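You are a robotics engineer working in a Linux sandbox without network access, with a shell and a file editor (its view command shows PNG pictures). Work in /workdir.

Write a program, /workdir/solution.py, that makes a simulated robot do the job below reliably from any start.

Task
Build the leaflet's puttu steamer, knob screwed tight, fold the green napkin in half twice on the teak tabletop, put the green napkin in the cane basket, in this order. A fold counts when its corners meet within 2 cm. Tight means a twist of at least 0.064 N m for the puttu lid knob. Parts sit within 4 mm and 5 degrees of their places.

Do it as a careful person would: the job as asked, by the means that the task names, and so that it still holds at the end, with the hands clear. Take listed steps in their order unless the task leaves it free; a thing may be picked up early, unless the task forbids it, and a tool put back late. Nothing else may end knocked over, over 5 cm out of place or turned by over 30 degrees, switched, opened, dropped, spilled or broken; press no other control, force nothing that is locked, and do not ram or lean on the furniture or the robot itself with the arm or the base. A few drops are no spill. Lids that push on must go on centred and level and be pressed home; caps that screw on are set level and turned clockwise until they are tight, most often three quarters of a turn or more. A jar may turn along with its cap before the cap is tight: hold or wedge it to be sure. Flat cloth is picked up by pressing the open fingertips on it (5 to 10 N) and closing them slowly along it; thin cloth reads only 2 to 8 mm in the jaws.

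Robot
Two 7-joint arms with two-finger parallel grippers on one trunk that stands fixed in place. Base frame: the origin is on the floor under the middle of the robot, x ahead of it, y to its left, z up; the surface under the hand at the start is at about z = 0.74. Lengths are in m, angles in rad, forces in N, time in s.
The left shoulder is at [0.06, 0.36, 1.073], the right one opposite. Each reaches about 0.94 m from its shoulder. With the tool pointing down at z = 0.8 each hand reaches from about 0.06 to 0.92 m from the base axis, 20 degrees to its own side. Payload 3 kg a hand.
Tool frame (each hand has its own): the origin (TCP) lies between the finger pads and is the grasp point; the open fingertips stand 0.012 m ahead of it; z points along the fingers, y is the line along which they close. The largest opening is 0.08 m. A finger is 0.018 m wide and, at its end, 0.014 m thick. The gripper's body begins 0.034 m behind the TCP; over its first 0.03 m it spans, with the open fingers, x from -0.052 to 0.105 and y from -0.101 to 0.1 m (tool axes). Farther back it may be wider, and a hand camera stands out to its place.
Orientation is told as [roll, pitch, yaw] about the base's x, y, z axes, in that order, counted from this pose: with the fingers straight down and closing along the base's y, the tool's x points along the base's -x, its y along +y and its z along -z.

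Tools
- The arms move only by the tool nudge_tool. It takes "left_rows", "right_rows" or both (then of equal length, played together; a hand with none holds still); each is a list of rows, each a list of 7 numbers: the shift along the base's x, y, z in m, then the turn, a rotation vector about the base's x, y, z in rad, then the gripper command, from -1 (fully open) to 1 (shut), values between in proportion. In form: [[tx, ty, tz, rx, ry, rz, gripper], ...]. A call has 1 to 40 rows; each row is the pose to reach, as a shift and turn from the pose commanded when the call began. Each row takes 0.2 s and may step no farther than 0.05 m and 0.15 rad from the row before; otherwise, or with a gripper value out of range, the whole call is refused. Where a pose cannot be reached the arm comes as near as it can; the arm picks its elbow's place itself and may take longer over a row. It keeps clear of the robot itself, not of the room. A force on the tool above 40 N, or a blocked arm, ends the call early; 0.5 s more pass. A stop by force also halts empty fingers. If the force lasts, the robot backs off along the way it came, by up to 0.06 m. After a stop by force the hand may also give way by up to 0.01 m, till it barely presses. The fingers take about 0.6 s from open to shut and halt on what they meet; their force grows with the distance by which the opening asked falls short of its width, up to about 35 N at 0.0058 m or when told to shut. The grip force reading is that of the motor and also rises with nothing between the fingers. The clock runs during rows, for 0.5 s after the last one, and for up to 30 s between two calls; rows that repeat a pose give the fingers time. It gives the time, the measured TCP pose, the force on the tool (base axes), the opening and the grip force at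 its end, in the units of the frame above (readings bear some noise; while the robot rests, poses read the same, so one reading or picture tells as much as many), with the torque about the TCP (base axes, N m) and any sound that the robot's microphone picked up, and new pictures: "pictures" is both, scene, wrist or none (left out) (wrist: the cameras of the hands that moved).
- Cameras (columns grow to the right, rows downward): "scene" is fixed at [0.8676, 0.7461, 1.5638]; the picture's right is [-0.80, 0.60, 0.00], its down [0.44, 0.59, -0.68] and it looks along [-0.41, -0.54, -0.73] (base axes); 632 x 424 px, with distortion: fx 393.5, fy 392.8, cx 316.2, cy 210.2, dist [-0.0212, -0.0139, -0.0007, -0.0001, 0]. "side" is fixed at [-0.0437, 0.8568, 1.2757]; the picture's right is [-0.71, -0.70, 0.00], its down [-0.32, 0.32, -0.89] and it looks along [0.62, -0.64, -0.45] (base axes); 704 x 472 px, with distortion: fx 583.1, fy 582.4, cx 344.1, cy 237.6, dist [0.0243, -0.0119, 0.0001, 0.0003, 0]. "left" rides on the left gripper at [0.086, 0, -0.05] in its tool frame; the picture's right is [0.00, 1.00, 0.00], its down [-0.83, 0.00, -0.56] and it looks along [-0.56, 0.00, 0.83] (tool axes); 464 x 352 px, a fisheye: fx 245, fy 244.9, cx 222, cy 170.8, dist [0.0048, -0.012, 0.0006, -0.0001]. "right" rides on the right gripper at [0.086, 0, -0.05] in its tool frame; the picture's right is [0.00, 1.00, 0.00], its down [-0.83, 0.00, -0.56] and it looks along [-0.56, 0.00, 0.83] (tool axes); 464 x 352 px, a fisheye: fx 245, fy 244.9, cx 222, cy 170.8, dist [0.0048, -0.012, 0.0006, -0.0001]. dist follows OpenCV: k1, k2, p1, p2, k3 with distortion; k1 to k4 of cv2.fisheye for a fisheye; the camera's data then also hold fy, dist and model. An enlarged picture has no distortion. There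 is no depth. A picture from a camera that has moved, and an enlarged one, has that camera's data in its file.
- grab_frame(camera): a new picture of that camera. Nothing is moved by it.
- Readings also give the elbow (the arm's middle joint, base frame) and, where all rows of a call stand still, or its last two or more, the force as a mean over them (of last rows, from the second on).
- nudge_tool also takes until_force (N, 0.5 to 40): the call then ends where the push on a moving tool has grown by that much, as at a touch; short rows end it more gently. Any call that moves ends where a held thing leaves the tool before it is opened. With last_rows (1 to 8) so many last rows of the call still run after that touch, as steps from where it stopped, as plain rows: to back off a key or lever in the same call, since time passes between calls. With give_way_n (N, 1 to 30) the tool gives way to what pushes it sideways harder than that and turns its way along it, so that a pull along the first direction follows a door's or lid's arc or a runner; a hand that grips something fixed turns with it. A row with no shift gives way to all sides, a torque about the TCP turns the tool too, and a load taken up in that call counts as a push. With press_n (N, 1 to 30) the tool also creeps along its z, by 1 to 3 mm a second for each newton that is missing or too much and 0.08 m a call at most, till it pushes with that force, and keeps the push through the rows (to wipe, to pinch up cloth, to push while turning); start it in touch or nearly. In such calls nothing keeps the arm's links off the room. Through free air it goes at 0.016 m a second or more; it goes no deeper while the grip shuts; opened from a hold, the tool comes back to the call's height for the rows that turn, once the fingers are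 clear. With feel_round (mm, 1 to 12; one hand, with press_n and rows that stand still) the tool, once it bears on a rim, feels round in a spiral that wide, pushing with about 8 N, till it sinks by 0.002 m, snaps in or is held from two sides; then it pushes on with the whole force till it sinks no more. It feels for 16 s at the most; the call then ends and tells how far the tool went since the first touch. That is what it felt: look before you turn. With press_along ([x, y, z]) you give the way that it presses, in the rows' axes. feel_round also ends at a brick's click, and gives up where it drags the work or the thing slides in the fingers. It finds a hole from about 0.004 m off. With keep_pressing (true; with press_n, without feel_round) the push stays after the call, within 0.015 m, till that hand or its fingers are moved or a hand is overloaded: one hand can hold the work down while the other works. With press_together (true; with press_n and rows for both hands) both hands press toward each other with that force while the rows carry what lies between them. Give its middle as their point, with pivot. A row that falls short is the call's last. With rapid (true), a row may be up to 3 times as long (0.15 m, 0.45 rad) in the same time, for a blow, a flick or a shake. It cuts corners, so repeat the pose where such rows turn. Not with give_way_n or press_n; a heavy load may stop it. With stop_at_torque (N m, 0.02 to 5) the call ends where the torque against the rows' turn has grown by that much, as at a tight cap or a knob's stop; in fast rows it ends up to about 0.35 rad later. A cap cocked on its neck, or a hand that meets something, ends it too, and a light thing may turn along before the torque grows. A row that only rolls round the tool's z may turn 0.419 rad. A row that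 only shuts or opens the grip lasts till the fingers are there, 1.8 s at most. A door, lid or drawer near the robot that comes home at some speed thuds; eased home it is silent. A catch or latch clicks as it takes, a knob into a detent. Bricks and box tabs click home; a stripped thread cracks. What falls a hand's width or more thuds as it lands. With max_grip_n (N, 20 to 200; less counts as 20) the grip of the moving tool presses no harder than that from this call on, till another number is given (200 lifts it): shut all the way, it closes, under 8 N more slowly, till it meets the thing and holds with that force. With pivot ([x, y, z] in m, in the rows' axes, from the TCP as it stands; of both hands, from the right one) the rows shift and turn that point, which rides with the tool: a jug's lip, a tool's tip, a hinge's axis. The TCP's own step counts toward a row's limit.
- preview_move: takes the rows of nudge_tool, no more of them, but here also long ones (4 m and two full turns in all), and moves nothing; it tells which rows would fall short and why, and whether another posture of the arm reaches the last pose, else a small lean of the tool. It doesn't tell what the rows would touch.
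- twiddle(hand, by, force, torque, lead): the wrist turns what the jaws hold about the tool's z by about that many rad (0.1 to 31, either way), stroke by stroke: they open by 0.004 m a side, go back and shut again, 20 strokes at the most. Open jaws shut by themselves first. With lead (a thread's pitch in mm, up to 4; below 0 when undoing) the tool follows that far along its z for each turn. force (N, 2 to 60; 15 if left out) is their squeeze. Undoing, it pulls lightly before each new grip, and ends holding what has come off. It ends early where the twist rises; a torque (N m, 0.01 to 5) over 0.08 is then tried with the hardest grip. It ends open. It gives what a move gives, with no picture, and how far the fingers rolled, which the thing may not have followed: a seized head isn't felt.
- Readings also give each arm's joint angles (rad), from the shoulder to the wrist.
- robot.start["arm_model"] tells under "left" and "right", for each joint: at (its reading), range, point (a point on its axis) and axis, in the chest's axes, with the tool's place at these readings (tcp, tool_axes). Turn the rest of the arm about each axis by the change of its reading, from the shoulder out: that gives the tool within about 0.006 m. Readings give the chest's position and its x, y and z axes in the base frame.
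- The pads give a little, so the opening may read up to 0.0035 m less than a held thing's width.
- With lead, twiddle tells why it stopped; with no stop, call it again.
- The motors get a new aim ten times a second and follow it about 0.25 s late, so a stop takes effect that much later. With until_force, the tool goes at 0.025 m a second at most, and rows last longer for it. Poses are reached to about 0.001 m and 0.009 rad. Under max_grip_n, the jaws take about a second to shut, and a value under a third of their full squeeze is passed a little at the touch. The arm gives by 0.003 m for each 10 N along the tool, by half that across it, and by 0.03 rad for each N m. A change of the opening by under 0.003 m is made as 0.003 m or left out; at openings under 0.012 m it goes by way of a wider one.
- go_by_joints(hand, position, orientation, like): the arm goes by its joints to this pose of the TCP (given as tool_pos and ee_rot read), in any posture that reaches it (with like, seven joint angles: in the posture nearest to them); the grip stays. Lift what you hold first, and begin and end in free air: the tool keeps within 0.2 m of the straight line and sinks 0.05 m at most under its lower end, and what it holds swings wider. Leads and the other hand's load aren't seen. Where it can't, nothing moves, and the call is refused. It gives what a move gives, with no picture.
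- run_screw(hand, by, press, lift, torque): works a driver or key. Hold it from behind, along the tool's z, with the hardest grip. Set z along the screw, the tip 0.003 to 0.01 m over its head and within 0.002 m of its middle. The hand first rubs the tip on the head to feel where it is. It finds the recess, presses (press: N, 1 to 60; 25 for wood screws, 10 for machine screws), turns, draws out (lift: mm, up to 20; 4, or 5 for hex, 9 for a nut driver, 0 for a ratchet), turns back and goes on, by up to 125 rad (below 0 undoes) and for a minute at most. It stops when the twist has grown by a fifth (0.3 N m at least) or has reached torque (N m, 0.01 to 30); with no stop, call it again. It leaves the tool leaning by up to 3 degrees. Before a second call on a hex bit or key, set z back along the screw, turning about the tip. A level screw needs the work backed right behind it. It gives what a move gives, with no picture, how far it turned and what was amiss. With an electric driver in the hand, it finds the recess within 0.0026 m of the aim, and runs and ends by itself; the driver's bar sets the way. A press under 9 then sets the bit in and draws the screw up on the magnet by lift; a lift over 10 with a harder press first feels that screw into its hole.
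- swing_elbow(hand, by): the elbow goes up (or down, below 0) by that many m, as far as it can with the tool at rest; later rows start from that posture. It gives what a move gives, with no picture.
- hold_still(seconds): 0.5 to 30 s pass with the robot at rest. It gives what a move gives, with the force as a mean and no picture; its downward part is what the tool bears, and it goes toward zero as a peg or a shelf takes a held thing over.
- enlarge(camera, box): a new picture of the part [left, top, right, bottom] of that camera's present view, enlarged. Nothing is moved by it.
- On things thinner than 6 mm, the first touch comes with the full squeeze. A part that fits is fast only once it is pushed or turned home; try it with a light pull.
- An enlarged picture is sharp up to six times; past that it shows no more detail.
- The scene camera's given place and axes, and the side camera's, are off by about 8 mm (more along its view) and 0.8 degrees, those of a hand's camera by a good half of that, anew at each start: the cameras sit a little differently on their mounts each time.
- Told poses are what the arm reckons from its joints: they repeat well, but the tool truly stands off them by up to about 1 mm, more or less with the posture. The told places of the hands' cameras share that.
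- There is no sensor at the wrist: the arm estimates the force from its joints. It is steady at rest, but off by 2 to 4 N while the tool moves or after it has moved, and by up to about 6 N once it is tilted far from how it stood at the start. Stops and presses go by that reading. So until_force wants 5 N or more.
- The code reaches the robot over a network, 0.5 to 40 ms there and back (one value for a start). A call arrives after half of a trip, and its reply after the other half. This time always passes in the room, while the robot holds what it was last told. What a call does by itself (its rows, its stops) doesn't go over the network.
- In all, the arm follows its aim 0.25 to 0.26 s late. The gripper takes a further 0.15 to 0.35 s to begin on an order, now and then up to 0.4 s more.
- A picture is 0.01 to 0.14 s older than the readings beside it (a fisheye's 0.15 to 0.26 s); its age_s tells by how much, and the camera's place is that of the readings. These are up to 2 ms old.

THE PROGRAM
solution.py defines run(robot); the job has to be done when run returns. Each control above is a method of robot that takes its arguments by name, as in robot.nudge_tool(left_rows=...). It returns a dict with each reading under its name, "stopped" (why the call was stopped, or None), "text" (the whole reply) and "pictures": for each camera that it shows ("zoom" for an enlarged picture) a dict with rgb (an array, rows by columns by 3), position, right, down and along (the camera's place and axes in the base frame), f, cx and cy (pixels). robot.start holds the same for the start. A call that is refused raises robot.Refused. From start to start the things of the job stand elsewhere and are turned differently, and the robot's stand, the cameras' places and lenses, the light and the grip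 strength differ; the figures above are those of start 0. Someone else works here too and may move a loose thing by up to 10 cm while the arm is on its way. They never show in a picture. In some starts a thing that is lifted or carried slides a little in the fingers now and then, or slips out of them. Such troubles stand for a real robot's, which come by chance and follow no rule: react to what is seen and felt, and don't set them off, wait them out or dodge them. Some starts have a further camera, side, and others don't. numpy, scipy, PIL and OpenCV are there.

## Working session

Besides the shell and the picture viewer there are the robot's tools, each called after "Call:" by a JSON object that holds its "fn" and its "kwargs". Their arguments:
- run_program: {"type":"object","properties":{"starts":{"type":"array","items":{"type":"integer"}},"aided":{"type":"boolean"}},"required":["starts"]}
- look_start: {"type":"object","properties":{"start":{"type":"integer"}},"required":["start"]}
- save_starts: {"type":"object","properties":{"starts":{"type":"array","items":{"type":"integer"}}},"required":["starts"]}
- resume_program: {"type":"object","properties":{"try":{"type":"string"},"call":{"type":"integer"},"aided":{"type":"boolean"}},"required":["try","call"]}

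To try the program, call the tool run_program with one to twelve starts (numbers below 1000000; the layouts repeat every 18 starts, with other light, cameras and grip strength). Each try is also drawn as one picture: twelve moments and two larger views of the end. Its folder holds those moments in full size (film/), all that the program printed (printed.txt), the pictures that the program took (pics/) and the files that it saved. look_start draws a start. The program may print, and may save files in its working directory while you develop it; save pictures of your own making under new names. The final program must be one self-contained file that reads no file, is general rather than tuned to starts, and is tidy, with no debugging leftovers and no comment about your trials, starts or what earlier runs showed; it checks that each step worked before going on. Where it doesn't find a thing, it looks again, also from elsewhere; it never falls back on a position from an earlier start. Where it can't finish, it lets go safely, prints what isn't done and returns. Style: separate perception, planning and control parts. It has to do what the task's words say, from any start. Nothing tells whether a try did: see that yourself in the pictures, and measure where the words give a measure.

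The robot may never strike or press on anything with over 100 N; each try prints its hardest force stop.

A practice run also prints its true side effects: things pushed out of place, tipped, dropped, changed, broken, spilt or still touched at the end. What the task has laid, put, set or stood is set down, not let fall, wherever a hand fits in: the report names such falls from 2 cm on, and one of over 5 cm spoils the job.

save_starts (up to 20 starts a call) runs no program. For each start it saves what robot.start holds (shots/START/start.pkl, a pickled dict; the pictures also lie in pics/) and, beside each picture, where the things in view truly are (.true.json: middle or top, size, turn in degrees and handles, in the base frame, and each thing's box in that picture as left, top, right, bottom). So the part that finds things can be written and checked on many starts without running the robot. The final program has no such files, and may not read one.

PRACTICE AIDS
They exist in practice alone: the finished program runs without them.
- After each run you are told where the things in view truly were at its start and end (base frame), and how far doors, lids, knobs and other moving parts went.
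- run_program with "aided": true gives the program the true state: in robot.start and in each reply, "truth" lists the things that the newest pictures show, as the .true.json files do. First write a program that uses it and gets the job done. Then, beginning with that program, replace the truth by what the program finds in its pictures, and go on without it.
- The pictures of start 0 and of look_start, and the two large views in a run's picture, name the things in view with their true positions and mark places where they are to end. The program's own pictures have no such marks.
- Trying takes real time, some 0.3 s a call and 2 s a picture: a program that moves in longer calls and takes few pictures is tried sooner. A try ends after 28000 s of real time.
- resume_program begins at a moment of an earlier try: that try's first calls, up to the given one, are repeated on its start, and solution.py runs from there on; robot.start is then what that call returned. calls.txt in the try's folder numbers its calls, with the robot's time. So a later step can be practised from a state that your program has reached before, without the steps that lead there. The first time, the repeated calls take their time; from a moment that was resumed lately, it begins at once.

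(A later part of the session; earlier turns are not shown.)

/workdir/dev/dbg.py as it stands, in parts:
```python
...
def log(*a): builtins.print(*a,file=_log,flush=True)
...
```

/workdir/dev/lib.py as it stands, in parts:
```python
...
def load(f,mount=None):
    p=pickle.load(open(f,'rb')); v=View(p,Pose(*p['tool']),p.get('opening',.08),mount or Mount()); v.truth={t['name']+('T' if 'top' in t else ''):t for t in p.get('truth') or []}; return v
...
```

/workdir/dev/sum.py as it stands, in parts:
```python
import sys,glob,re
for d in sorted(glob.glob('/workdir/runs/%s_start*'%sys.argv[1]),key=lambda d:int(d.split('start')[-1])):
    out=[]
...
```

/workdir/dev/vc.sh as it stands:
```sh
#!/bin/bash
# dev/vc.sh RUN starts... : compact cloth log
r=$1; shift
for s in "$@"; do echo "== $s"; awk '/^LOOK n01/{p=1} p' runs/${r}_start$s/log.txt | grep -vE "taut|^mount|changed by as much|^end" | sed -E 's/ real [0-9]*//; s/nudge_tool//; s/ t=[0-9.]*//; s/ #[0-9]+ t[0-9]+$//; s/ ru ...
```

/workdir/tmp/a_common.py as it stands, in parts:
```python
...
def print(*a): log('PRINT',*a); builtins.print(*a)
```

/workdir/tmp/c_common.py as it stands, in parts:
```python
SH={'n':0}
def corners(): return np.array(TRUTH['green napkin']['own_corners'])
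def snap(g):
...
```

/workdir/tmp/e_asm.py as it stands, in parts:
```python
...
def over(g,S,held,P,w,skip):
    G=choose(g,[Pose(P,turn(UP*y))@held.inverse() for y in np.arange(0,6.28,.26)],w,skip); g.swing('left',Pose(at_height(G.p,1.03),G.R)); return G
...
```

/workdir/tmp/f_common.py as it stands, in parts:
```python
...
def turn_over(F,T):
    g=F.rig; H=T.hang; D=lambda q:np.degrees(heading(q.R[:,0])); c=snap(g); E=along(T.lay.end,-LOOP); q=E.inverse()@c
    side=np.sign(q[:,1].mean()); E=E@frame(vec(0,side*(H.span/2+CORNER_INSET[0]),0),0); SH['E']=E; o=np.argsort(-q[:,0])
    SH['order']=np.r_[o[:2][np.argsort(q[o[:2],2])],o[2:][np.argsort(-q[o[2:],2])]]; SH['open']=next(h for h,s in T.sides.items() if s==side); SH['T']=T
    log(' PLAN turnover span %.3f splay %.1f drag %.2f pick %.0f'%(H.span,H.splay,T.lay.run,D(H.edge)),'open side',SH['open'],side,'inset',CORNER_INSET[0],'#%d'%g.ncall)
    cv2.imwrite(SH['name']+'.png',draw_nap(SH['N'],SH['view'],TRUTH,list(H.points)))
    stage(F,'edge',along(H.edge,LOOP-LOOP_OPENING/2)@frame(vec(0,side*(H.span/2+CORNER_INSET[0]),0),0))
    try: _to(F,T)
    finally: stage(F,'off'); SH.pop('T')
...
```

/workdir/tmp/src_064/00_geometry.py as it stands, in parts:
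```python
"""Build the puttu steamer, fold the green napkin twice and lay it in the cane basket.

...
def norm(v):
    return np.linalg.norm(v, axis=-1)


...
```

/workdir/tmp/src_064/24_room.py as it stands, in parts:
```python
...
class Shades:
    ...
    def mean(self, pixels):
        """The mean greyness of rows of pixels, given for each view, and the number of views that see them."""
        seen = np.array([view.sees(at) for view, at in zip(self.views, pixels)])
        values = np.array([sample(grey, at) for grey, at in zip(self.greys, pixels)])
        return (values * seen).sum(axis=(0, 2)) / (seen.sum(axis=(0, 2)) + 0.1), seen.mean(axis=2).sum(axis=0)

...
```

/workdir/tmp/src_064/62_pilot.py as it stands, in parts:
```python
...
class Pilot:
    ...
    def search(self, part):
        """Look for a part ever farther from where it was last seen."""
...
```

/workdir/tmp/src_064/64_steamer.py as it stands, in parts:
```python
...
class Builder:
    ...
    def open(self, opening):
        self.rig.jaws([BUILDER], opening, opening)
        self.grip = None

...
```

```bash
cd /workdir && dev/vc.sh 064 138 198 201 203; cd runs; python ../dev/tile.py 4 480 064_start199/n11_s.png 064_start206/n11_s.png 064_start207/n09_s.png 064_start208/n10_s.png 064_start211/n12_s.png 064_start213/n10_s.png 064_start214/n11_s.png 064_start204/n11_s.png; ls tmp 2>/dev/null; cat ../dev/tile.py
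```

```text
== 138

n01 0.23 f0 0 [241,185]  | thru 0.151 -165>165 [178,48] | w2.,1.8
n02 0.63 f0 0 [372,270]  | hemF 0.201 175>172 [114,27] rake -0.25 | w2.6,3.6 | brush 0.060
n03 0.76 f0 0 [361,288]  | hemF 0.253 90>165 [163,68] rake -0.25 | w3.6,2. | brush 0.058
n04 0.97 f0 1 [360,357] 0:s5/d6/z11 1:s5/d4/z0 2:s5/d7/z3 3:s5/d5/z4 hems [2,1,3,3] | fold 0.319 -101>-98 [240,-54] | w2.2,2.4
n05 0.48 f1 1 [362,180] d [3,6,352,352,356,356] z [0,0,3,3] | turn 0.126 -6>-6 [105,26] (0.15,0.0) lr | w5.4,4.8 | cv0.00 | cv0.00 | brush 0.060
n06 0.26 f2 1 [190,185] d [6,15,16,17,17,18] z [0,15,10,0] | IRON ('l',95)
n07 0.26 f2 1 [191,189] d [6,14,14,16,16,17] z [0,15,7,0] | stow 0. -95>-174 [130,-335] l | w3.
n08 0.23 f2 0 [192,186] d [15,38,50,52,87,99] z [5,19,12,5] | !Fold 2 is not neat and has to be made again. | !Fold 1 is not neat and has to be made again. | thru 0.164 159>165 [163,90] | w4.2,4.
n09 0.34 f0 0 [303,214]  | hemP 0.158 23>0 [373,6] | w1.8,2.
n10 0.77 f0 0 [346,346]  | hemPF 0.245 -7>-8 [401,25] rake -0.25 | #654 40Nr | w1.8,2. | brush 0.059
n11 0.93 f0 1 [358,357] 0:s8/d12/z11 1:s8/d7/z1 2:s2/d5/z8 3:s5/d8/z8 hems [8,2,2,2] | fold 0.316 81>82 [260,126] | w2.2,2.4
n12 0.48 f1 1 [359,189] d [9,13,341,346,351,356] z [1,6,0,0] | turn 0.128 -8>-10 [168,70] (0.15,0.0) lr | w0.011,3.8 | cv0.00 | cv0.00 | brush 0.059
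n13 0.25 f2 1 [186,182] d [7,21,23,25,34,36] z [14,2,0,22] | IRON ('l',95)
n14 0.25 f2 1 [186,186] d [7,19,19,24,26,26] z [13,2,0,21] | stow 0. 77>91 [189,-269] r | w8.4
n15 0.26 f2 0 [207,206] d [19,38,44,46,55,72] z [11,5,6,24] | !Fold 2 is not neat and has to be made again. | !Fold 1 is not neat and has to be made again. | thru 0.170 142>90 [235,214] | w2.2,3.8
n16 0.21 f0 0 [212,177]  | thruP 0.153 -37>-8 [386,45] | #777 40Nr | w4.,1.6
n17 0.27 f0 0 [215,214]  | thru 0.175 108>90 [235,214] | w6.2,1.8
n18 0.29 f0 0 [220,214]  | thru 0.165 -175>165 [178,70] | #825 40Nl | #828 40Nl | #832 40Nl | w2.,2. | CAPPED

== 198

n01 0.18 f0 0 [234,160]  | thru 0.187 -132>172 [84,18] | w4.2,1.7
n02 0.47 f0 0 [328,268]  | hemF 0.216 109>172 [129,58] rake -0.25 | w5.3,5.3 | brush 0.059
n03 0.92 f0 1 [358,352] 0:s4/d5/z2 1:s5/d3/z0 2:s6/d3/z0 3:s75/d150/z1 hems [2,2,9,12] | hemP 0.251 -7>-8 [416,14] | w4.2,4.9
n04 0.94 f0 1 [360,354] 0:s6/d8/z2 1:s11/d11/z0 2:s10/d9/z0 3:s7/d4/z0 hems [13,3,3,3] | STROKE rl
n05 0.95 f0 1 [357,357] 0:s6/d7/z5 1:s18/d17/z0 2:s6/d4/z0 3:s6/d3/z0 hems [13,4,2,3] | hemPF 0.252 -7>0 [402,16] rake -0.25 | w1.7,1.9 | brush 0.060
n06 0.95 f0 1 [359,356] 0:s5/d6/z3 1:s8/d9/z2 2:s17/d34/z27 3:s8/d4/z0 hems [3,4,2,2] | STROKE -
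n07 0.95 f0 1 [359,356] 0:s5/d6/z3 1:s8/d9/z2 2:s17/d32/z27 3:s8/d5/z0 hems [3,4,2,2] | hemPF 0.256 7>0 [402,16] rake -0.25 | #539 40Nr | w2.3,1.9 | brush 0.058
n08 0.94 f0 1 [359,357] 0:s6/d5/z0 1:s6/d9/z8 2:s6/d4/z5 3:s11/d8/z0 hems [2,4,3,6] | STROKE -
n09 0.94 f0 1 [358,357] 0:s6/d5/z0 1:s6/d8/z8 2:s7/d5/z5 3:s11/d9/z0 hems [2,4,3,5] | fold 0.314 90>82 [230,95] | w2.3,2.3
n10 0.49 f1 1 [355,182] d [4,4,348,349,350,352] z [2,0,1,1] | turn 0.141 -7>-6 [83,56] (0.15,0.0) lr | w4.9,5.3 | cv0.00 | cv0.00 | brush 0.060
n11 0.23 f2 1 [189,164] d [8,11,70,71,80,81] z [-14,4,12,-8] | IRON ('l',95)
n12 0.19 f2 1 [188,159] d [5,15,66,67,67,68] z [-69,-16,-20,-71] | stow 0. 64>83 [199,-249] r | w2.5
n13 0.25 f2 0 [195,187] d [22,30,47,64,70,89] z [5,16,9,5] | !Fold 2 is not neat and has to be made again. | !Fold 1 is not neat and has to be made again. | thruP 0.157 6>0 [387,56] | w2.3,0.0112
n14 0.28 f0 0 [234,183]  | thru 0.163 149>172 [99,58] | w4.7,1.9
n15 0.44 f0 0 [334,180]  | thruP 0.236 -85>15 [397,120] | w8.4,8.9
n16 0.93 f0 1 [357,355] 0:s21/d35/z27 1:s6/d6/z8 2:s7/d7/z8 3:s7/d8/z0 hems [3,5,7,2] | STROKE l
n17 0.93 f0 1 [357,351] 0:s20/d33/z15 1:s6/d6/z9 2:s8/d7/z8 3:s8/d9/z1 hems [3,7,7,2] | hemPF 0.235 21>-8 [416,-6] rake -0.25 | w1.7,1.7 | brush 0.059
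n18 0.95 f0 1 [358,356] 0:s9/d9/z0 1:s8/d7/z5 2:s12/d10/z4 3:s5/d7/z9 hems [3,2,3,11] | STROKE r
n19 0.93 f0 1 [360,346] 0:s10/d9/z0 1:s10/d9/z0 2:s18/d14/z0 3:s5/d7/z9 hems [3,2,3,13] | hemPF 0.248 -6>0 [402,16] rake -0.25 | w4.4,2.1 | brush 0.059
n20 0.95 f0 1 [359,356] 0:s10/d15/z14 1:s8/d10/z11 2:s11/d16/z8 3:s6/d7/z0 hems [4,4,2,2] | STROKE -l
n21 0.95 f0 1 [359,355] 0:s8/d11/z11 1:s8/d11/z11 2:s12/d16/z8 3:s6/d6/z0 hems [4,3,1,2] | fold 0.317 95>82 [260,55] | w2.3,2.3
n22 0.46 f1 1 [360,177] d [22,29,327,339,344,357] z [0,10,9,0] | turn 0.134 -6>-7 [109,18] (0.15,0.0) lr | w2.9,4.4 | cv0.00 | cv0.00 | brush 0.060
n23 0.24 f2 1 [187,181] d [20,22,22,25,31,41] z [23,18,2,-1] | IRON ('l',95)
n24 0.24 f2 1 [180,180] d [14,21,21,27,29,29] z [22,12,-2,-1] | stow 0. 83>83 [199,-249] r | w2.9
n25 0.23 f2 1 [198,186] d [14,21,34,47,55,69] z [30,17,6,10] | IRON ('r',68)
n26 0.23 f2 0 [199,188] d [8,22,28,49,56,68] z [25,9,6,9] | !Fold 2 is not neat and has to be made again. | !Fold 1 is not neat and has to be made again. | thru 0.177 168>172 [84,18] | w3.6,1.9 | CAPPED

== 201

n01 0.22 f0 0 [252,165]  | thruP 0.226 -46>7 [386,110] | w2.3,1.8
n02 0.59 f0 0 [313,298]  | hemP 0.188 3>0 [462,48] | w6.2,8.3 | !Handling the napkin: the napkin slipped out of the fingers.
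n03 0.25 f0 0 [394,120]  | thru 0.267 101>-172 [129,26] | w2.3,2.1
n04 0.27 f0 0 [440,150]  | hemF 0.233 165>180 [68,68] rake -0.25 | w2.1,2.8 | brush 0.059
n05 0.41 f0 0 [473,231]  | thruP 0.273 -46>0 [402,108] | w2.5,2.3
n06 0.42 f0 0 [361,265]  | thruP 0.259 -5>0 [373,68] | w2.3,3.
n07 0.39 f0 0 [370,217]  | thruP 0.268 8>0 [373,68] | w6.4,3.7
n08 0.38 f0 0 [387,212]  | hem 0.186 -147>180 [143,68] | w2.3,2.8
n09 0.41 f0 0 [435,215]  | thru 0.269 103>180 [172,108] | w2.8,2.5
n10 0.44 f0 0 [487,220]  | hemPF 0.210 -2>7 [386,90] rake -0.25 | #484 40Nl | w2.3,2.3 | brush 0.059
n11 0.45 f0 0 [492,213]  | hemP 0.196 8>7 [401,90] | w4.4,2.3
n12 0.42 f0 0 [479,220]  | hemF 0.263 105>172 [84,70] rake -0.25 | w2.1,3.9 | brush 0.059
n13 0.46 f0 0 [491,237]  | hemPF 0.211 -6>0 [462,68] rake -0.25 | #548 40Nl | w2.3,2.3 | brush 0.059
n14 0.47 f0 0 [496,240]  | thruP 0.160 -1>0 [418,28] | w2.8,3.5
n15 0.41 f0 0 [470,207]  | hemPF 0.221 -83>0 [418,28] rake -0.25 | w1.8,5.1 | #590 OOR would meet the other arm | #591 OOR would meet the other arm | !Handling the napkin: the hands could not follow their way.
n16 0.29 f0 0 [377,171]  | thru 0.277 -104>-172 [159,66] | w2.3,2.5
n17 0.33 f0 0 [471,204]  | hemP 0.193 -35>7 [431,50] | w3.5,2.5
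n18 0.42 f0 0 [486,226]  | hemF 0.218 -165>172 [114,30] rake -0.25 | w3.7,3. | brush 0.060 | CAPPED

== 203

n01 0.19 f0 0 [219,157]  | thruF 0.162 164>150 [150,364] rake -0.25 | w8.4,1.7 | brush 0.060
n02 0.76 f0 1 [345,314] 0:s79/d186/z0 1:s38/d35/z0 2:s3/d1/z0 3:s30/d66/z6 hems [3,44,29,1] | STROKE --lllllll
n03 0.77 f0 1 [341,329] 0:s80/d171/z14 1:s72/d81/z0 2:s4/d2/z0 3:s31/d63/z15 hems [4,73,34,2] | hem 0.191 -141>135 [132,379] | w2.2,2.6
n04 0.72 f0 0 [345,326]  | hemPF 0.266 42>0 [372,201] rake -0.25 | w4.8,5.8 | brush 0.011 open 0.024
n05 0.93 f0 1 [360,355] 0:s4/d5/z5 1:s3/d7/z11 2:s16/d17/z3 3:s6/d5/z0 hems [3,10,3,2] | STROKE -
n06 0.93 f0 1 [354,354] 0:s4/d5/z5 1:s3/d7/z11 2:s16/d17/z3 3:s7/d6/z0 hems [2,11,2,3] | hemPF 0.250 0>0 [358,221] rake -0.25 | w4.8,4.3 | #464 OOR is stretched | brush 0.032 open 0.024
n07 0.79 f0 1 [341,339] 0:s22/d36/z33 1:s72/d84/z0 2:s6/d7/z5 3:s19/d34/z30 hems [33,35,2,4] | STROKE lllllll-
n08 0.92 f0 1 [354,352] 0:s12/d10/z0 1:s7/d7/z0 2:s7/d8/z5 3:s4/d4/z7 hems [4,11,3,2] | STROKE -
n09 0.92 f0 1 [354,351] 0:s11/d9/z0 1:s6/d6/z0 2:s7/d8/z5 3:s4/d4/z7 hems [3,11,3,2] | fold 0.314 95>98 [210,260] | w2.4,2.4
n10 0.49 f1 1 [359,189] d [7,11,345,350,352,356] z [0,3,0,1] | turn 0.140 -173>-171 [338,222] rake 0.25 (0.15,0.0) lr | w7.7,0.0106 | cv0.00 | cv0.30 | !Handling the napkin: a layer stayed on the table.
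n11 0.48 f1 1 [358,191] d [6,17,342,348,352,358] z [0,12,0,0] | turn 0.133 -178>-172 [334,220] rake 0.25 (0.15,0.0) lr | #572 40Nl | w2.9,0.0101 | cv0.00 | cv0.00 | #585 OOR is stretched | #586 OOR is stretched | brush 0.027
n12 0.24 f2 0 [184,179] d [4,11,14,175,179,186] z [0,3,12,0] | !Fold 2 is not neat and has to be made again. | !Fold 1 is not neat and has to be made again. | thru 0.133 -19>-75 [248,99] | w3.1,1.9
n13 0.47 f0 0 [372,210]  | hemPF 0.228 26>0 [372,181] rake -0.25 | w2.4,3.6 | brush 0.012 open 0.024
n14 0.81 f0 0 [354,312]  | hemPF 0.208 -10>0 [358,201] rake -0.25 | w1.9,5.8 | #648 OOR is stretched | brush 0.026 open 0.024
n15 0.89 f0 1 [351,349] 0:s14/d14/z10 1:s4/d12/z18 2:s15/d23/z3 3:s84/d152/z0 hems [14,34,18,2] | STROKE lllll-ll
n16 0.92 f0 1 [356,355] 0:s3/d6/z8 1:s5/d12/z18 2:s16/d26/z0 3:s67/d153/z3 hems [5,17,2,14] | STROKE ll-
n17 0.95 f0 1 [358,354] 0:s2/d5/z8 1:s5/d12/z18 2:s16/d28/z0 3:s10/d7/z0 hems [3,3,2,15] | STROKE l-l
n18 0.94 f0 1 [356,353] 0:s3/d5/z8 1:s6/d12/z18 2:s15/d25/z0 3:s10/d7/z0 hems [3,4,2,14] | hemPF 0.254 -4>0 [358,221] rake -0.25 | w4.3,4.8 | #738 OOR is stretched | brush 0.031 open 0.024
n19 0.95 f0 1 [361,356] 0:s3/d7/z15 1:s21/d26/z0 2:s13/d20/z13 3:s5/d3/z0 hems [3,2,6,3] | STROKE ll
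n20 0.96 f0 1 [361,356] 0:s3/d7/z15 1:s7/d5/z0 2:s5/d10/z11 3:s5/d3/z0 hems [4,3,6,2] | fold 0.320 -178>98 [210,260] | w6.7,2.2
n21 0.49 f1 1 [356,190] d [7,7,346,347,349,350] z [4,3,0,0] | turn 0.141 -172>-172 [338,221] rake 0.25 (0.15,0.0) lr | #792 40Nl | w7.2,5.5 | cv0.00 | cv0.00 | #805 OOR is stretched | #806 OOR is stretched | brush 0.027
n22 0.25 f2 1 [186,180] d [6,19,23,27,39,42] z [3,19,16,0] | IRON ('l',95)
n23 0.26 f2 1 [200,182] d [5,9,14,19,23,28] z [2,8,17,0] | !Handling the napkin: the hands have no room to put the napkin in the basket.
n24 0.26 f0 0 [199,183]  | thruF 0.143 160>150 [135,348] rake -0.25 | w4.1,4.6 | brush 0.060
n25 0.25 f0 0 [223,194]  | thruF 0.182 95>150 [135,348] rake -0.25 | w0.0,2.4 | !Handling the napkin: a pinch came up empty. | CAPPED

#!/usr/bin/env python3
import sys,cv2,numpy as np,os
cols=int(sys.argv[1]); W=int(sys.argv[2]); fs=[f for f in sys.argv[3:] if os.path.exists(f)]
ims=[]; cv2.imwrite('/workdir/tmp/a.png',np.zeros((8,8,3),np.uint8))
if not fs: sys.exit('no files')
for f in fs:
    im=cv2.imread(f); h,w=im.shape[:2]; im=cv2.resize(im,(W,int(h*W/w)),interpolation=cv2.INTER_AREA if W<w else cv2.INTER_CUBIC)
    cv2.putText(im,os.path.basename(f)[:-4],(4,16),0,.5,(255,255,0),1); ims.append(im)
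rows=[]
for i in range(0,len(ims),cols):
    r=ims[i:i+cols]; H=max(x.shape[0] for x in r)
    r=[np.pad(x,((0,H-x.shape[0]),(0,0),(0,0))) for x in r]; r+=[np.zeros_like(r[0])]*(cols-len(r)); rows.append(np.hstack(r))
cv2.imwrite('/workdir/tmp/a.png',np.vstack(rows))
```

View /workdir/tmp/a.png

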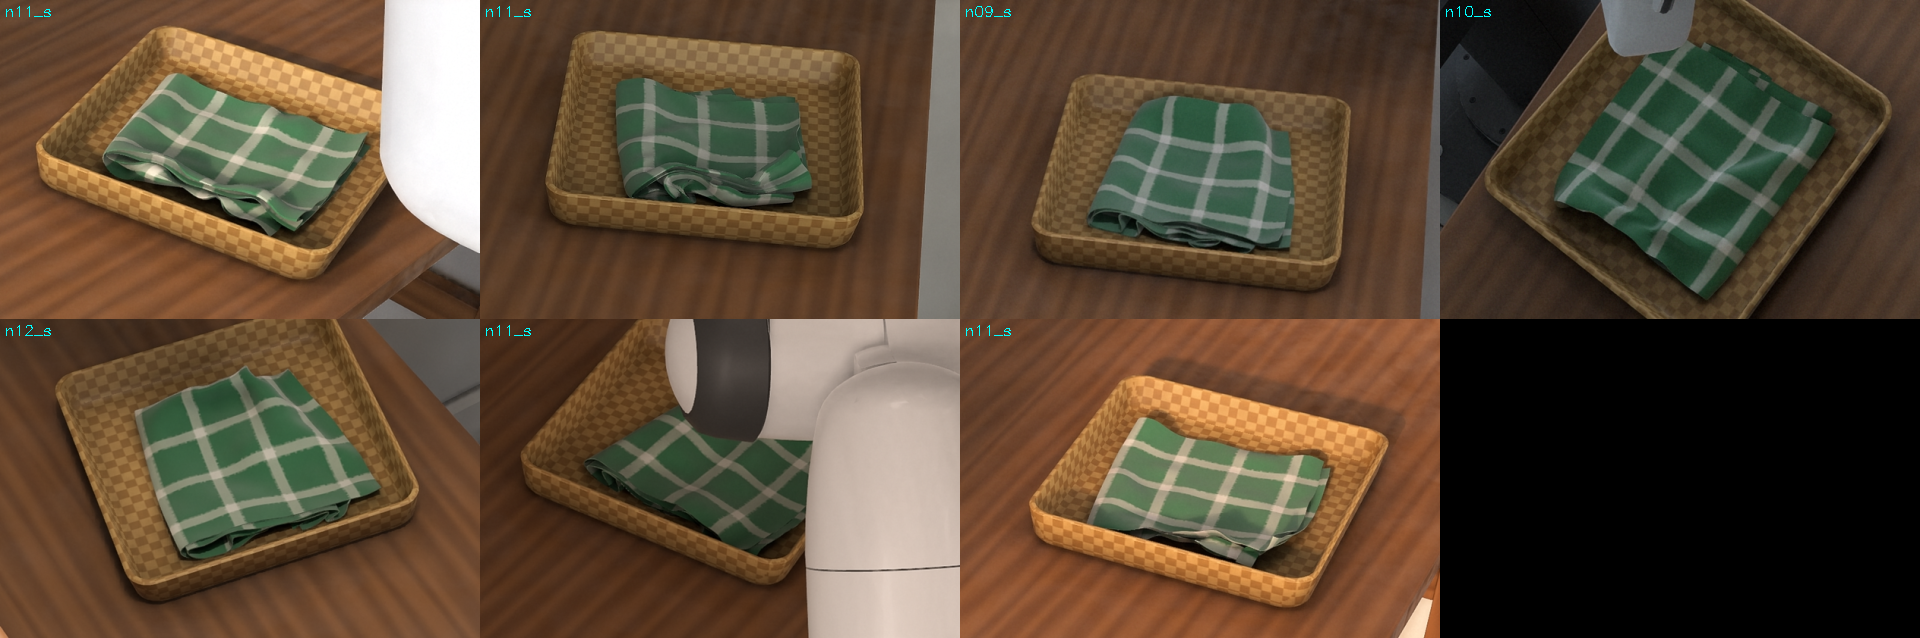

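```bash
cd /workdir && for r in 046 053 054 055 056 057 058 059 060 061 062 063; do for d in runs/${r}_start*; do [ -f $d/log.txt ] && grep -A6 -B1 -i "PLAN stow" $d/log.txt | grep -E "LOOK|PLAN stow" | sed -E 's/ real [0-9]*//; s/ #[0-9]+ t ?[0-9.]+//; s/, /,/g' | cut -c1-130 | sed "s/^/$(basename $d) /"; done; done | head -50; grep -n -A22 "def plan_stowing" runs/055_start*/solution.py | cut -d- -f3- | head -40; cat tmp/e_c4.py
```

```text
046_start145 LOOK n05 share 0.25 folds 2 1 d [17,27,34,34,36,40] rect [0.191 0.189] 
046_start145  PLAN stow span 0.140 pick 24 end [ 0.227 -0.152] ang 14 sweep -10 run 0.21 {'left': 1,'right': -1}
046_start145 LOOK n06 share 0.24 folds 2 1 d [22,26,30,33,40,47] rect [0.187 0.184] 
046_start147 LOOK n06 share 0.26 folds 2 1 d [8,24,27,30,36,46] rect [0.197 0.195] 
046_start147  PLAN stow span 0.148 pick 23 end [ 0.2971 -0.2782] ang 7 sweep -15 run 0.21 {'left': 1,'right': -1}
046_start148 LOOK n10 share 0.27 folds 2 1 d [16,21,23,27,28,38] rect [0.2   0.188] 
046_start148  PLAN stow span 0.156 pick 68 end [ 0.2339 -0.2607] ang 12 sweep -55 run 0.21 {'left': 1,'right': -1}
046_start148 LOOK n11 share 0.28 folds 2 0 d [19,24,25,26,34,45] rect [0.203 0.191] 
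046_start156 LOOK n09 share 0.26 folds 2 1 d [15,32,44,47,54,64] rect [0.199 0.19 ] 
046_start156  PLAN stow span 0.151 pick 11 end [ 0.2478 -0.3263] ang 1 sweep -11 run 0.21 {'left': 1,'right': -1}
046_start156 LOOK n10 share 0.26 folds 2 0 d [31,35,36,47,60,65] rect [0.202 0.18 ] 
046_start161 LOOK n07 share 0.25 folds 2 1 d [12,19,28,30,31,37] rect [0.19  0.178] 
046_start161  PLAN stow span 0.140 pick 15 end [ 0.2338 -0.2171] ang 1 sweep -14 run 0.21 {'left': 1,'right': -1}
053_start162  PLAN stow span 0.149 pick 168 end [ 0.1368 -0.3025] ang 173 sweep 5 run 0.21 {'left': -1,'right': 1}
053_start162 LOOK n07 share 0.25 folds 2 1 d [7,8,13,46,51,56] rect [0.185 0.182] 
053_start166  PLAN stow span 0.158 pick -4 end [ 0.2349 -0.2591] ang 2 sweep 5 run 0.21 {'left': 1,'right': -1}
053_start166 LOOK n07 share 0.27 folds 2 0 d [8,15,28,33,37,43] rect [0.201 0.183] 
053_start177  PLAN stow span 0.000 pick -179 end [ 0.1517 -0.1891] ang -148 sweep 32 run 0.21 {'left': -1}
053_start177 LOOK n07 share 0.25 folds 2 1 d [9,15,21,22,23,29] rect [0.188 0.186] 
053_start179  PLAN stow span 0.000 pick -2 end [ 0.2319 -0.2163] ang 2 sweep 4 run 0.21 {'left': 1}
053_start179 LOOK n10 share 0.24 folds 2 0 d [10,40,43,76,81,83] rect [0.206 0.186] 
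056_start180 LOOK n06 0.24 f2 1 [185,177] d [8,17,20,31,44,45] z [16,27,0,0]
056_start180  PLAN stow span 0.141 -24>-7 [255,-317] run 0.21 rake 0.00 (0.15,0.15) lr
056_start180 LOOK n07 0.25 f2 1 [190,186] d [7,27,31,38,44,45] z [14,7,0,0]
056_start180  PLAN stow span 0.140 -22>-7 [255,-317] run 0.21 rake 0.00 (0.15,0.15) lr
056_start180 LOOK n08 0.25 f2 1 [196,184] d [12,22,31,45,52,53] z [7,4,0,0]
056_start180  PLAN stow span 0.146 -26>-7 [256,-317] run 0.21 rake 0.00 (0.15,0.15) lr
056_start180 LOOK n09 0.24 f2 1 [190,182] d [16,27,38,44,45,46] z [23,6,0,0]
056_start180  PLAN stow span 0.150 -30>-18 [249,-316] run 0.21 rake 0.00 (0.0,0.15) lr
056_start180 LOOK n10 0.24 f2 1 [195,180] d [35,40,41,186,216,227] z [18,9,5,12]
056_start183 LOOK n09 0.23 f2 1 [183,170] d [8,18,24,164,175,183] z [11,0,0,8]
056_start183  PLAN stow span 0.000 137>142 [175,-231] run 0.28 rake 0.00  r
056_start183 LOOK n10 0.26 f2 0 [235,191] d [2,25,27,168,180,181] z [21,6,5,9]
056_start184 LOOK n09 0.25 f2 1 [187,186] d [7,11,16,19,21,21] z [0,18,8,0]
056_start184  PLAN stow span 0.144 167>-167 [123,-295] run 0.21 rake 0.00 (0.3,0.2) lr
056_start184 LOOK n10 0.26 f2 1 [190,188] d [7,11,16,19,21,21] z [0,18,8,0]
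056_start184  PLAN stow span 0.147 169>-167 [123,-294] run 0.21 rake 0.00 (0.3,0.2) lr
056_start184 LOOK n11 0.25 f2 1 [189,189] d [11,14,18,18,23,29] z [0,27,16,7]
056_start184  PLAN stow span 0.143 171>103 [176,-211] run 0.21 rake 0.00 (0.15,0.0) lr
056_start184 LOOK n12 0.24 f2 1 [189,186] d [10,28,33,35,38,43] z [0,37,21,7]
056_start184  PLAN stow span 0.139 168>103 [176,-211] run 0.21 rake 0.00 (0.15,0.0) lr
056_start184 LOOK n13 0.24 f2 1 [187,182] d [10,26,27,33,41,47] z [0,32,12,9]
056_start184  PLAN stow span 0.142 165>103 [176,-210] run 0.21 rake 0.00 (0.15,0.0) lr
056_start184 LOOK n14 0.24 f2 1 [189,179] d [13,18,29,30,31,41] z [0,24,18,10]
056_start184  PLAN stow span 0.144 167>103 [176,-211] run 0.21 rake 0.00 (0.15,0.0) lr
056_start186 LOOK n14 0.26 f2 1 [194,191] d [14,23,24,191,207,208] z [7,29,0,14]
056_start186  PLAN stow span 0.000 -154>-132 [139,-364] run 0.28 rake 0.00  r
056_start186 LOOK n15 0.26 f2 1 [194,187] d [20,21,23,184,193,197] z [10,28,2,23]
056_start186  PLAN stow span 0.000 -155>-131 [139,-364] run 0.28 rake 0.00  r
056_start186 LOOK n16 0.27 f2 0 [316,186] d [13,23,26,318,318,326] z [16,28,12,33]
1833:def plan_stowing(space, napkin, fold):


 first) - np.pi / 2)
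 first) - 2 * CREASE_INSET, NARROWEST_SPAN), splay) for splay in (0.1, 0.2)][:2 * TWO_HANDED[0]]


2 * abs(skew) - 10 * abs(side) + 10 * reach)
0.2, -0.1, 0, 0.1, 0.2) for side in (-0.01, 0, 0.01) for reach in (0.05, 0.058)]



--------------------------------------------------------------------------

--------------------------------------------------------------------------








@guarded
def run(P):
    short_survey(P); move_pot(P); F=Folder(P)
    for i in range(24):
        if time.time()-T0>(1750 if not F.folds else 2200): break
        try:
            if F.advance(): log('STOWED',spread(corners())); return
        except StepFailed as e: print(e)
    F.look()
```

```bash
cd /workdir/runs; python ../dev/tile.py 4 480 064_start204/n07_s.png 064_start206/n07_s.png 064_start208/n06_s.png 064_start214/n06_s.png 064_start204/n09_s.png 064_start206/n09_s.png 064_start208/n08_s.png 064_start214/n09_s.png 064_start207/n07_s.png 064_start211/n10_s.png 064_start213/n08_s.png 064_start199/n09_s.png
```

```text
(no output)
```

View /workdir/tmp/a.png

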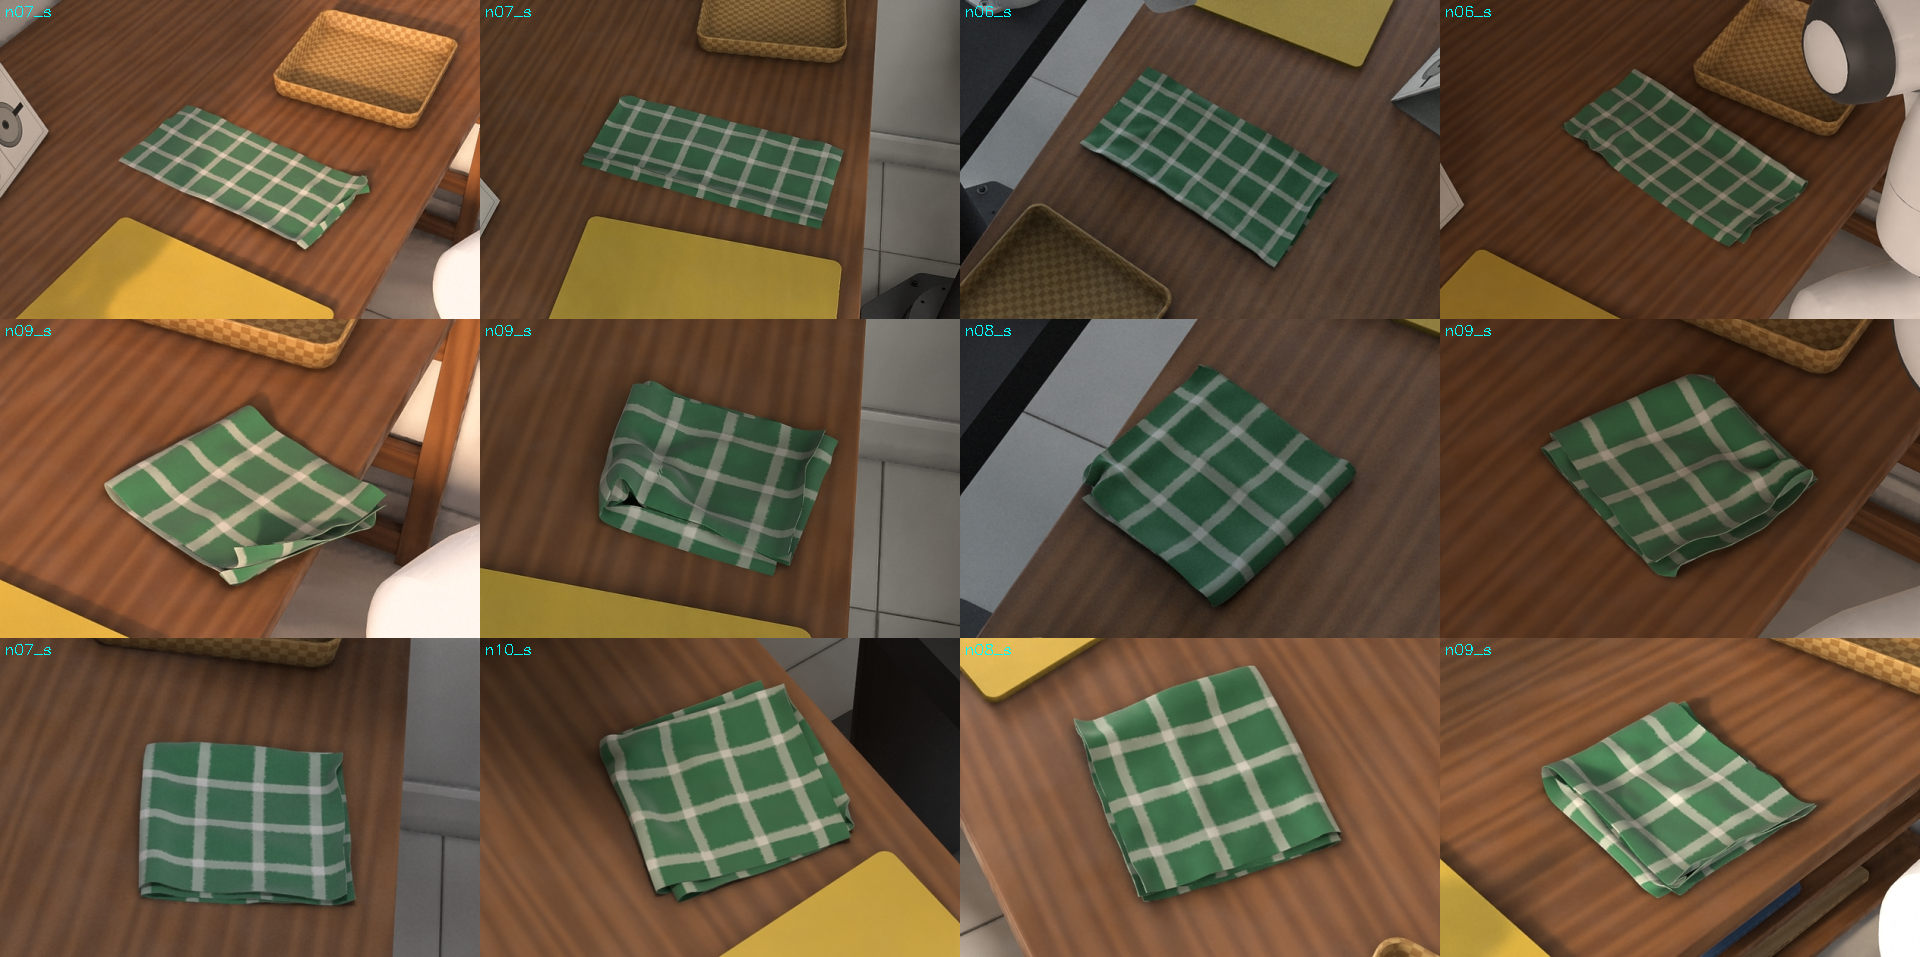

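```bash
cd /workdir && cat > dev/layers.py <<'E'
# per-layer corner offsets: python dev/layers.py RUN
import sys,glob,pickle,re,numpy as np
def C(d,n): return np.array(pickle.load(open('%s/%s.vw'%(d,n),'rb'))['truth']['green napkin']['own_corners'])
def M(d,n): return np.array(pickle.load(open('%s/%s.vw'%(d,n),'rb'))['truth']['green napkin']['centre'])
u=lambda a:np.array([np.cos(np.radians(a)),np.sin(np.radians(a)),0])
f=lambda v:'(%3.0f,%3.0f,%2.0f)'%tuple(1000*v)
for d in sorted(glob.glob('/workdir/runs/%s_start*'%sys.argv[1])):
    L=[l for l in open(d+'/log.txt') if l.startswith(('LOOK',' PLAN',' IRON',' STROKE'))]; name=None; seq=[]
    for l in L:
        if l.startswith('LOOK'): seq.append([l.split()[1],l,''])
        elif seq: seq[-1][2]=l
    under=None
    for i,(n,look,act) in enumerate(seq[:-1]):
        nxt=seq[i+1][0]
        if 'PLAN fold' in act:
            a,b=map(float,re.search(r'(-?\d+)>(-?\d+)',act).groups()); c=C(d,n); m=c.mean(0); under=np.argsort(-(c-m)@u(a))[:2]; over=[k for k in range(4) if k not in under]
            e=C(d,nxt); out=-u(b); under=sorted(under,key=lambda k:e[k,0]); over=sorted(over,key=lambda k:e[k,0]); ln=e[under[1]]+e[over[1]]-e[under[0]]-e[over[0]]; ln[2]=0; ln/=np.linalg.norm(ln)
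            s={int(k):(int(s_),int(z)) for k,s_,z in re.findall(r'(\d):s(-?\d+)/d\d+/z(-?\d+)',look)}
            print(d[-3:],n,'F1',' | '.join('%s under %d%s over %d%s top-bot(out,len,z)%s zb%2.0f'%(t,under[j],s[under[j]],over[j],s[over[j]],f(np.array([out,ln*(2*j-1),[0,0,1]])@(e[over[j]]-e[under[j]])),1000*e[under[j],2]-741) for j,t in enumerate(('near','far'))).replace(', ',','))
            side=out
        if 'PLAN turn' in act and under is not None and 'f2' in seq[i+1][1]:
            a,b=map(float,re.search(r'(-?\d+)>(-?\d+)',act).groups()); far=1 if abs(a)<90 else 0; order=[under[far],over[far],over[1-far],under[1-far]]; fw=-u(b); sd=np.cross([0,0,1],fw); sd*=np.sign(sd@side)
            for k in (1,2):
                if i+k<len(seq) and 'f2' in seq[i+k][1]:
                    e=C(d,seq[i+k][0]); o=e[order[3]]*[1,1,0]+[0,0,.741]
                    print('     ',seq[i+k][0],'F2 (fwd,side,z) L1..L4',*[f(np.array([fw,sd,[0,0,1]])@(e[j]-o)) for j in order],order)
E
python dev/layers.py 064 | sed 's/np.int64//g'
```

```text
138 n04 F1 near under 0(5,11) over 3(5,4) top-bot(out,len,z)(  4,-4,3) zb 0 | far under 1(5,0) over 2(5,3) top-bot(out,len,z)(  0, 0,3) zb 0
      n06 F2 (fwd,side,z) L1..L4 ( -5, -5,15) ( 10,  4,10) ( -4,  4, 0) (  0,  0, 0) [(1), 2, 3, (0)]
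      n07 F2 (fwd,side,z) L1..L4 (  0,  4,15) ( 12,  5, 7) ( -4,  4, 0) (  0,  0, 0) [(1), 2, 3, (0)]
138 n11 F1 near under 2(2,8) over 1(8,1) top-bot(out,len,z)(  6,-10,6) zb 0 | far under 3(5,8) over 0(8,11) top-bot(out,len,z)(  7, 5,1) zb 0
      n13 F2 (fwd,side,z) L1..L4 (-10,-24,22) (  8,-13,14) ( -5,  5, 2) (  0,  0, 0) [(3), 0, 1, (2)]
      n14 F2 (fwd,side,z) L1..L4 ( -9,-12,21) (  8,-12,13) ( -4,  5, 2) (  0,  0, 0) [(3), 0, 1, (2)]
198 n09 F1 near under 0(6,0) over 3(11,0) top-bot(out,len,z)(  4,-2,-1) zb 2 | far under 1(6,8) over 2(7,5) top-bot(out,len,z)(  3, 2,1) zb 0
      n11 F2 (fwd,side,z) L1..L4 (-60, 32, 4) (-67, 35,12) (  5,  4,-8) (  0,  0,-14) [(1), 2, 3, (0)]
      n12 F2 (fwd,side,z) L1..L4 (  3, 41,-16) ( 16, 45,-20) (  3,  3,-71) (  0,  0,-69) [(1), 2, 3, (0)]
198 n21 F1 near under 3(6,0) over 2(12,8) top-bot(out,len,z)( 12,17,9) zb 0 | far under 0(8,11) over 1(8,11) top-bot(out,len,z)( 25,-13,10) zb 0
      n23 F2 (fwd,side,z) L1..L4 (  5,-19,23) (  4,  5,18) ( 18, 13, 2) (  0,  0,-1) [(0), 1, 2, (3)]
      n24 F2 (fwd,side,z) L1..L4 ( 18, -5,22) ( 20, 13,12) ( 18, 12,-2) (  0,  0,-1) [(0), 1, 2, (3)]
199 n06 F1 near under 1(5,0) over 2(5,0) top-bot(out,len,z)(  1, 9,1) zb 0 | far under 0(6,0) over 3(9,0) top-bot(out,len,z)(  6,-3,0) zb 0
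      n08 F2 (fwd,side,z) L1..L4 (  4,  4,13) (  8,  7,13) (  5,  8, 0) (  0,  0, 0) [(0), 3, 2, (1)]
      n09 F2 (fwd,side,z) L1..L4 (  7,  8,11) ( 10,  8,11) (  4,  9, 0) (  0,  0, 0) [(0), 3, 2, (1)]
203 n09 F1 near under 2(7,5) over 1(6,0) top-bot(out,len,z)( 10,-5,3) zb 0 | far under 3(4,7) over 0(11,0) top-bot(out,len,z)(  2, 7,-1) zb 1
      n12 F2 (fwd,side,z) L1..L4 (-136,-109,12) ( 14,  1, 3) (  4,  2, 0) (  0,  0, 0) [(2), 1, 0, (3)]
203 n20 F1 near under 2(5,11) over 1(7,0) top-bot(out,len,z)(  6, 3,3) zb 0 | far under 3(5,0) over 0(3,15) top-bot(out,len,z)(  5, 1,4) zb 0
      n22 F2 (fwd,side,z) L1..L4 (-38,  5,16) (-11,  8,19) ( -2,  5, 3) (  0,  0, 0) [(2), 1, 0, (3)]
      n23 F2 (fwd,side,z) L1..L4 (-14, 16,17) (  1, 11, 8) ( -2,  5, 2) (  0,  0, 0) [(2), 1, 0, (3)]
204 n06 F1 near under 0(8,14) over 3(13,11) top-bot(out,len,z)(  1,-16,24) zb 2 | far under 1(5,0) over 2(5,0) top-bot(out,len,z)(  2, 1,1) zb 0
      n08 F2 (fwd,side,z) L1..L4 (-45, 10,20) (-18, 23,20) ( -8, 11,21) (  0,  0, 0) [(1), 2, 3, (0)]
      n09 F2 (fwd,side,z) L1..L4 ( 15, 28, 7) ( 21, 20, 4) ( 17,  9, 2) (  0,  0,-22) [(1), 2, 3, (0)]
206 n06 F1 near under 1(4,16) over 2(4,0) top-bot(out,len,z)( 23,18,0) zb 0 | far under 0(8,0) over 3(8,0) top-bot(out,len,z)(  6, 3,-2) zb 4
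      n08 F2 (fwd,side,z) L1..L4 ( 17, 21, 8) ( 32, 23, 1) ( 13, 28, 0) (  0,  0,-1) [(0), 3, 2, (1)]
      n09 F2 (fwd,side,z) L1..L4 ( 21, 26, 9) ( 33, 24, 2) ( 13, 28, 0) (  0,  0,-1) [(0), 3, 2, (1)]
207 n04 F1 near under 0(6,2) over 1(14,0) top-bot(out,len,z)(  9,-5,11) zb 0 | far under 3(6,5) over 2(4,0) top-bot(out,len,z)(  3, 2,1) zb 0
      n06 F2 (fwd,side,z) L1..L4 (-10, 14,16) ( -1, 14, 9) ( -4, 12, 7) (  0,  0, 0) [(3), 2, 1, (0)]
      n07 F2 (fwd,side,z) L1..L4 ( -7, 15,14) ( -0, 15, 8) ( -2, 13, 5) (  0,  0, 0) [(3), 2, 1, (0)]
208 n05 F1 near under 0(5,0) over 1(4,0) top-bot(out,len,z)(  5, 1,1) zb 1 | far under 3(9,16) over 2(10,15) top-bot(out,len,z)( 18,14,11) zb-1
      n07 F2 (fwd,side,z) L1..L4 (  7,-13,13) ( 21,  8, 0) (  2,  7, 1) (  0,  0, 0) [(3), 2, 1, (0)]
      n08 F2 (fwd,side,z) L1..L4 ( 22, -1,12) ( 23,  8, 0) (  2,  7, 1) (  0,  0, 0) [(3), 2, 1, (0)]
211 n07 F1 near under 1(7,15) over 0(9,5) top-bot(out,len,z)( 16, 2,8) zb 0 | far under 2(5,0) over 3(9,0) top-bot(out,len,z)(  8, 6,6) zb-1
      n09 F2 (fwd,side,z) L1..L4 ( -2,  9,11) (  3, -5,16) (  7, 11, 0) (  0,  0, 0) [(2), 3, 0, (1)]
      n10 F2 (fwd,side,z) L1..L4 (  4, 18,10) (  7, -1,17) (  6, 11, 0) (  0,  0,-1) [(2), 3, 0, (1)]
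213 n05 F1 near under 0(5,3) over 3(5,13) top-bot(out,len,z)(  5,-3,15) zb 0 | far under 1(8,0) over 2(8,0) top-bot(out,len,z)(  6, 3,0) zb 0
      n07 F2 (fwd,side,z) L1..L4 (-10, -1,14) (  0,  5,12) ( -1,  9, 6) (  0,  0, 0) [(1), 2, 3, (0)]
      n08 F2 (fwd,side,z) L1..L4 ( -3,  6,11) (  3,  5, 8) ( -0,  9, 4) (  0,  0, 0) [(1), 2, 3, (0)]
214 n05 F1 near under 3(6,4) over 2(1,7) top-bot(out,len,z)( 23,-7,6) zb 0 | far under 0(4,0) over 1(8,9) top-bot(out,len,z)( -4,-3,10) zb 0
      n08 F2 (fwd,side,z) L1..L4 ( -7, 13,12) ( 10,  8, 2) (-12, 20, 0) (  0,  0, 0) [(0), 1, 2, (3)]
      n09 F2 (fwd,side,z) L1..L4 ( -6, 20, 9) ( 11, 13, 0) (-12, 20, 0) (  0,  0, 0) [(0), 1, 2, (3)]
```

```bash
cd /workdir && awk '/^def plan_stowing/,/^# -----/' runs/056_start180/solution.py | head -32; grep -B12 "^def plan_stowing" runs/056_start180/solution.py | head -30;  awk '/^def plan_stowing/,/^# -----/' runs/053_start162/solution.py | head -24; dev/vc.sh 053 162 166 177 | tail -22 | grep -E "f2|==|folds 2" | cut -c1-200; ls runs | sed 's/_.*//' | uniq -c | tail -14
```

```text
def plan_stowing(space, napkin, folds):
    """The carry that takes the folded napkin into the basket by the edge with its four corners, or else by those alone."""
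    joined, loose = sorted(napkin.corners_round(folds[1])[2:], key=lambda corner: -corner @ folds[0].R[:, 0])
    hangs = [edge_hang(loose, joined, napkin.middle, leans) for leans in LEANS]
    hangs = [hangs[i] for i in np.argsort([0.6 * sum(hang.splays) for hang in hangs] - best_pick_eases(space, hangs).clip(None, 0.8))] * TWO_HANDED[0]
    corner = frame(at_height(loose, TABLE), heading(loose - napkin.middle))
    hangs.append(Hang(along(corner, -0.018), 0.0, 0.22, 0.2, opening=0.055, dip=LOOP_DIP, pinned=True))

    def lays(hang):
        first, ends = (0.0, (0.052, 0.06)) if hang.span else (np.pi / 4, (0.075, 0.085))
        return [Lay(space.room.basket @ frame(np.zeros(3), first + quarter * np.pi / 2 + skew) @ frame(vec(end, side, 0), 0), hang.length + 0.06,
                    -2 * abs(skew) - 10 * abs(side) + 10 * end)
                for quarter in range(4) for skew in (-0.2, -0.1, 0, 0.1, 0.2) for side in (-0.01, 0, 0.01) for end in ends]

    return first_feasible(space, hangs, lays)


TWO_HANDED = [True]


# ---------------------------------------------------------------------------
    ranked = []
    for option, ease in zip(options, turnover_eases(space, options)):
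        tried = sum(option.hang.apart(hang) < 0.06 for hang in shunned)
        if ease > 0:
            ranked.append((3 * min(ease, 0.8) - 2 * sum(option.hang.splays) - option.hang.rake - 8 * option.lay.run - 0.7 * tried + 0.2 * option.hang.edge.R[0, 0], option))
    for _, option in sorted(ranked, key=lambda entry: -entry[0]):
        hoist, descent = option.hoist, option.descent(option.hang.span)
        if space.path_ease({hand: hoist[hand] + descent[hand] for hand in HANDS}, 0.0) > 0:
            return option
    return None


def plan_stowing(space, napkin, folds):
def plan_stowing(space, napkin, fold):
    """The carry that takes the folded napkin by its last fold, which faces the x of that frame, into the basket."""
    first, second = napkin.corners_round(fold)[:2]
    edge = frame((first + second) / 2, heading(second - first) - np.pi / 2)
    hangs = [edge_hang(edge, max(norm(second - first) - 2 * CREASE_INSET, NARROWEST_SPAN), splay) for splay in (0.1, 0.2)][:2 * TWO_HANDED[0]]
    hangs.append(edge_hang(edge, 0.0, 0.0))
    lays = [Lay(space.room.basket @ frame(np.zeros(3), quarter * np.pi / 2 + skew) @ frame(vec(reach, side, 0), 0), HALF + 0.035,
                -2 * abs(skew) - 10 * abs(side) + 10 * reach)
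            for quarter in range(4) for skew in (-0.2, -0.1, 0, 0.1, 0.2) for side in (-0.01, 0, 0.01) for reach in (0.05, 0.058)]
    return first_feasible(space, hangs, lambda _: lays)


# ---------------------------------------------------------------------------
n07 share 0.25 folds 2 1 d [7,8,13,46,51,56] rect [0.185 0.182]  #270 t 381.1 | STOWED [7,8,13,46,51,56]
== 166
n06 share 0.26 folds 2 1 d [12,14,25,27,29,33] rect [0.195 0.189]  #209 t 335.6 | before x [-13,-12,-1,0] y [30,5,29,0] z [2,4,1,0] w [80.0,79.6] worst 33 | stow 0.158 pick -4 end [ 0.2349 -0.2591] an
n07 share 0.27 folds 2 0 d [8,15,28,33,37,43] rect [0.201 0.183]  #258 t 390.1 | !Fold 2 is not neat and has to be made again. | !Fold 1 is not neat and has to be made again. | Traceback (most recent 
== 177
n06 share 0.26 folds 2 1 d [9,12,18,19,21,25] rect [0.192 0.184]  #222 t 332.6 | before x [-6,-12,-15,0] y [-13,-13,-20,0] z [15,5,0,0] w [80.0,80.0] worst 25 | stow 0. pick -179 end [ 0.1517 -0.1891]
n07 share 0.25 folds 2 1 d [9,15,21,22,23,29] rect [0.188 0.186]  #258 t 370.5 | STOWED [9,15,21,22,23,29]
      1 051
      1 052
     12 053
      1 054
      1 055
     12 056
      1 057
      1 058
      1 059
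      1 060
      1 061
      1 062
      1 063
     12 064
```

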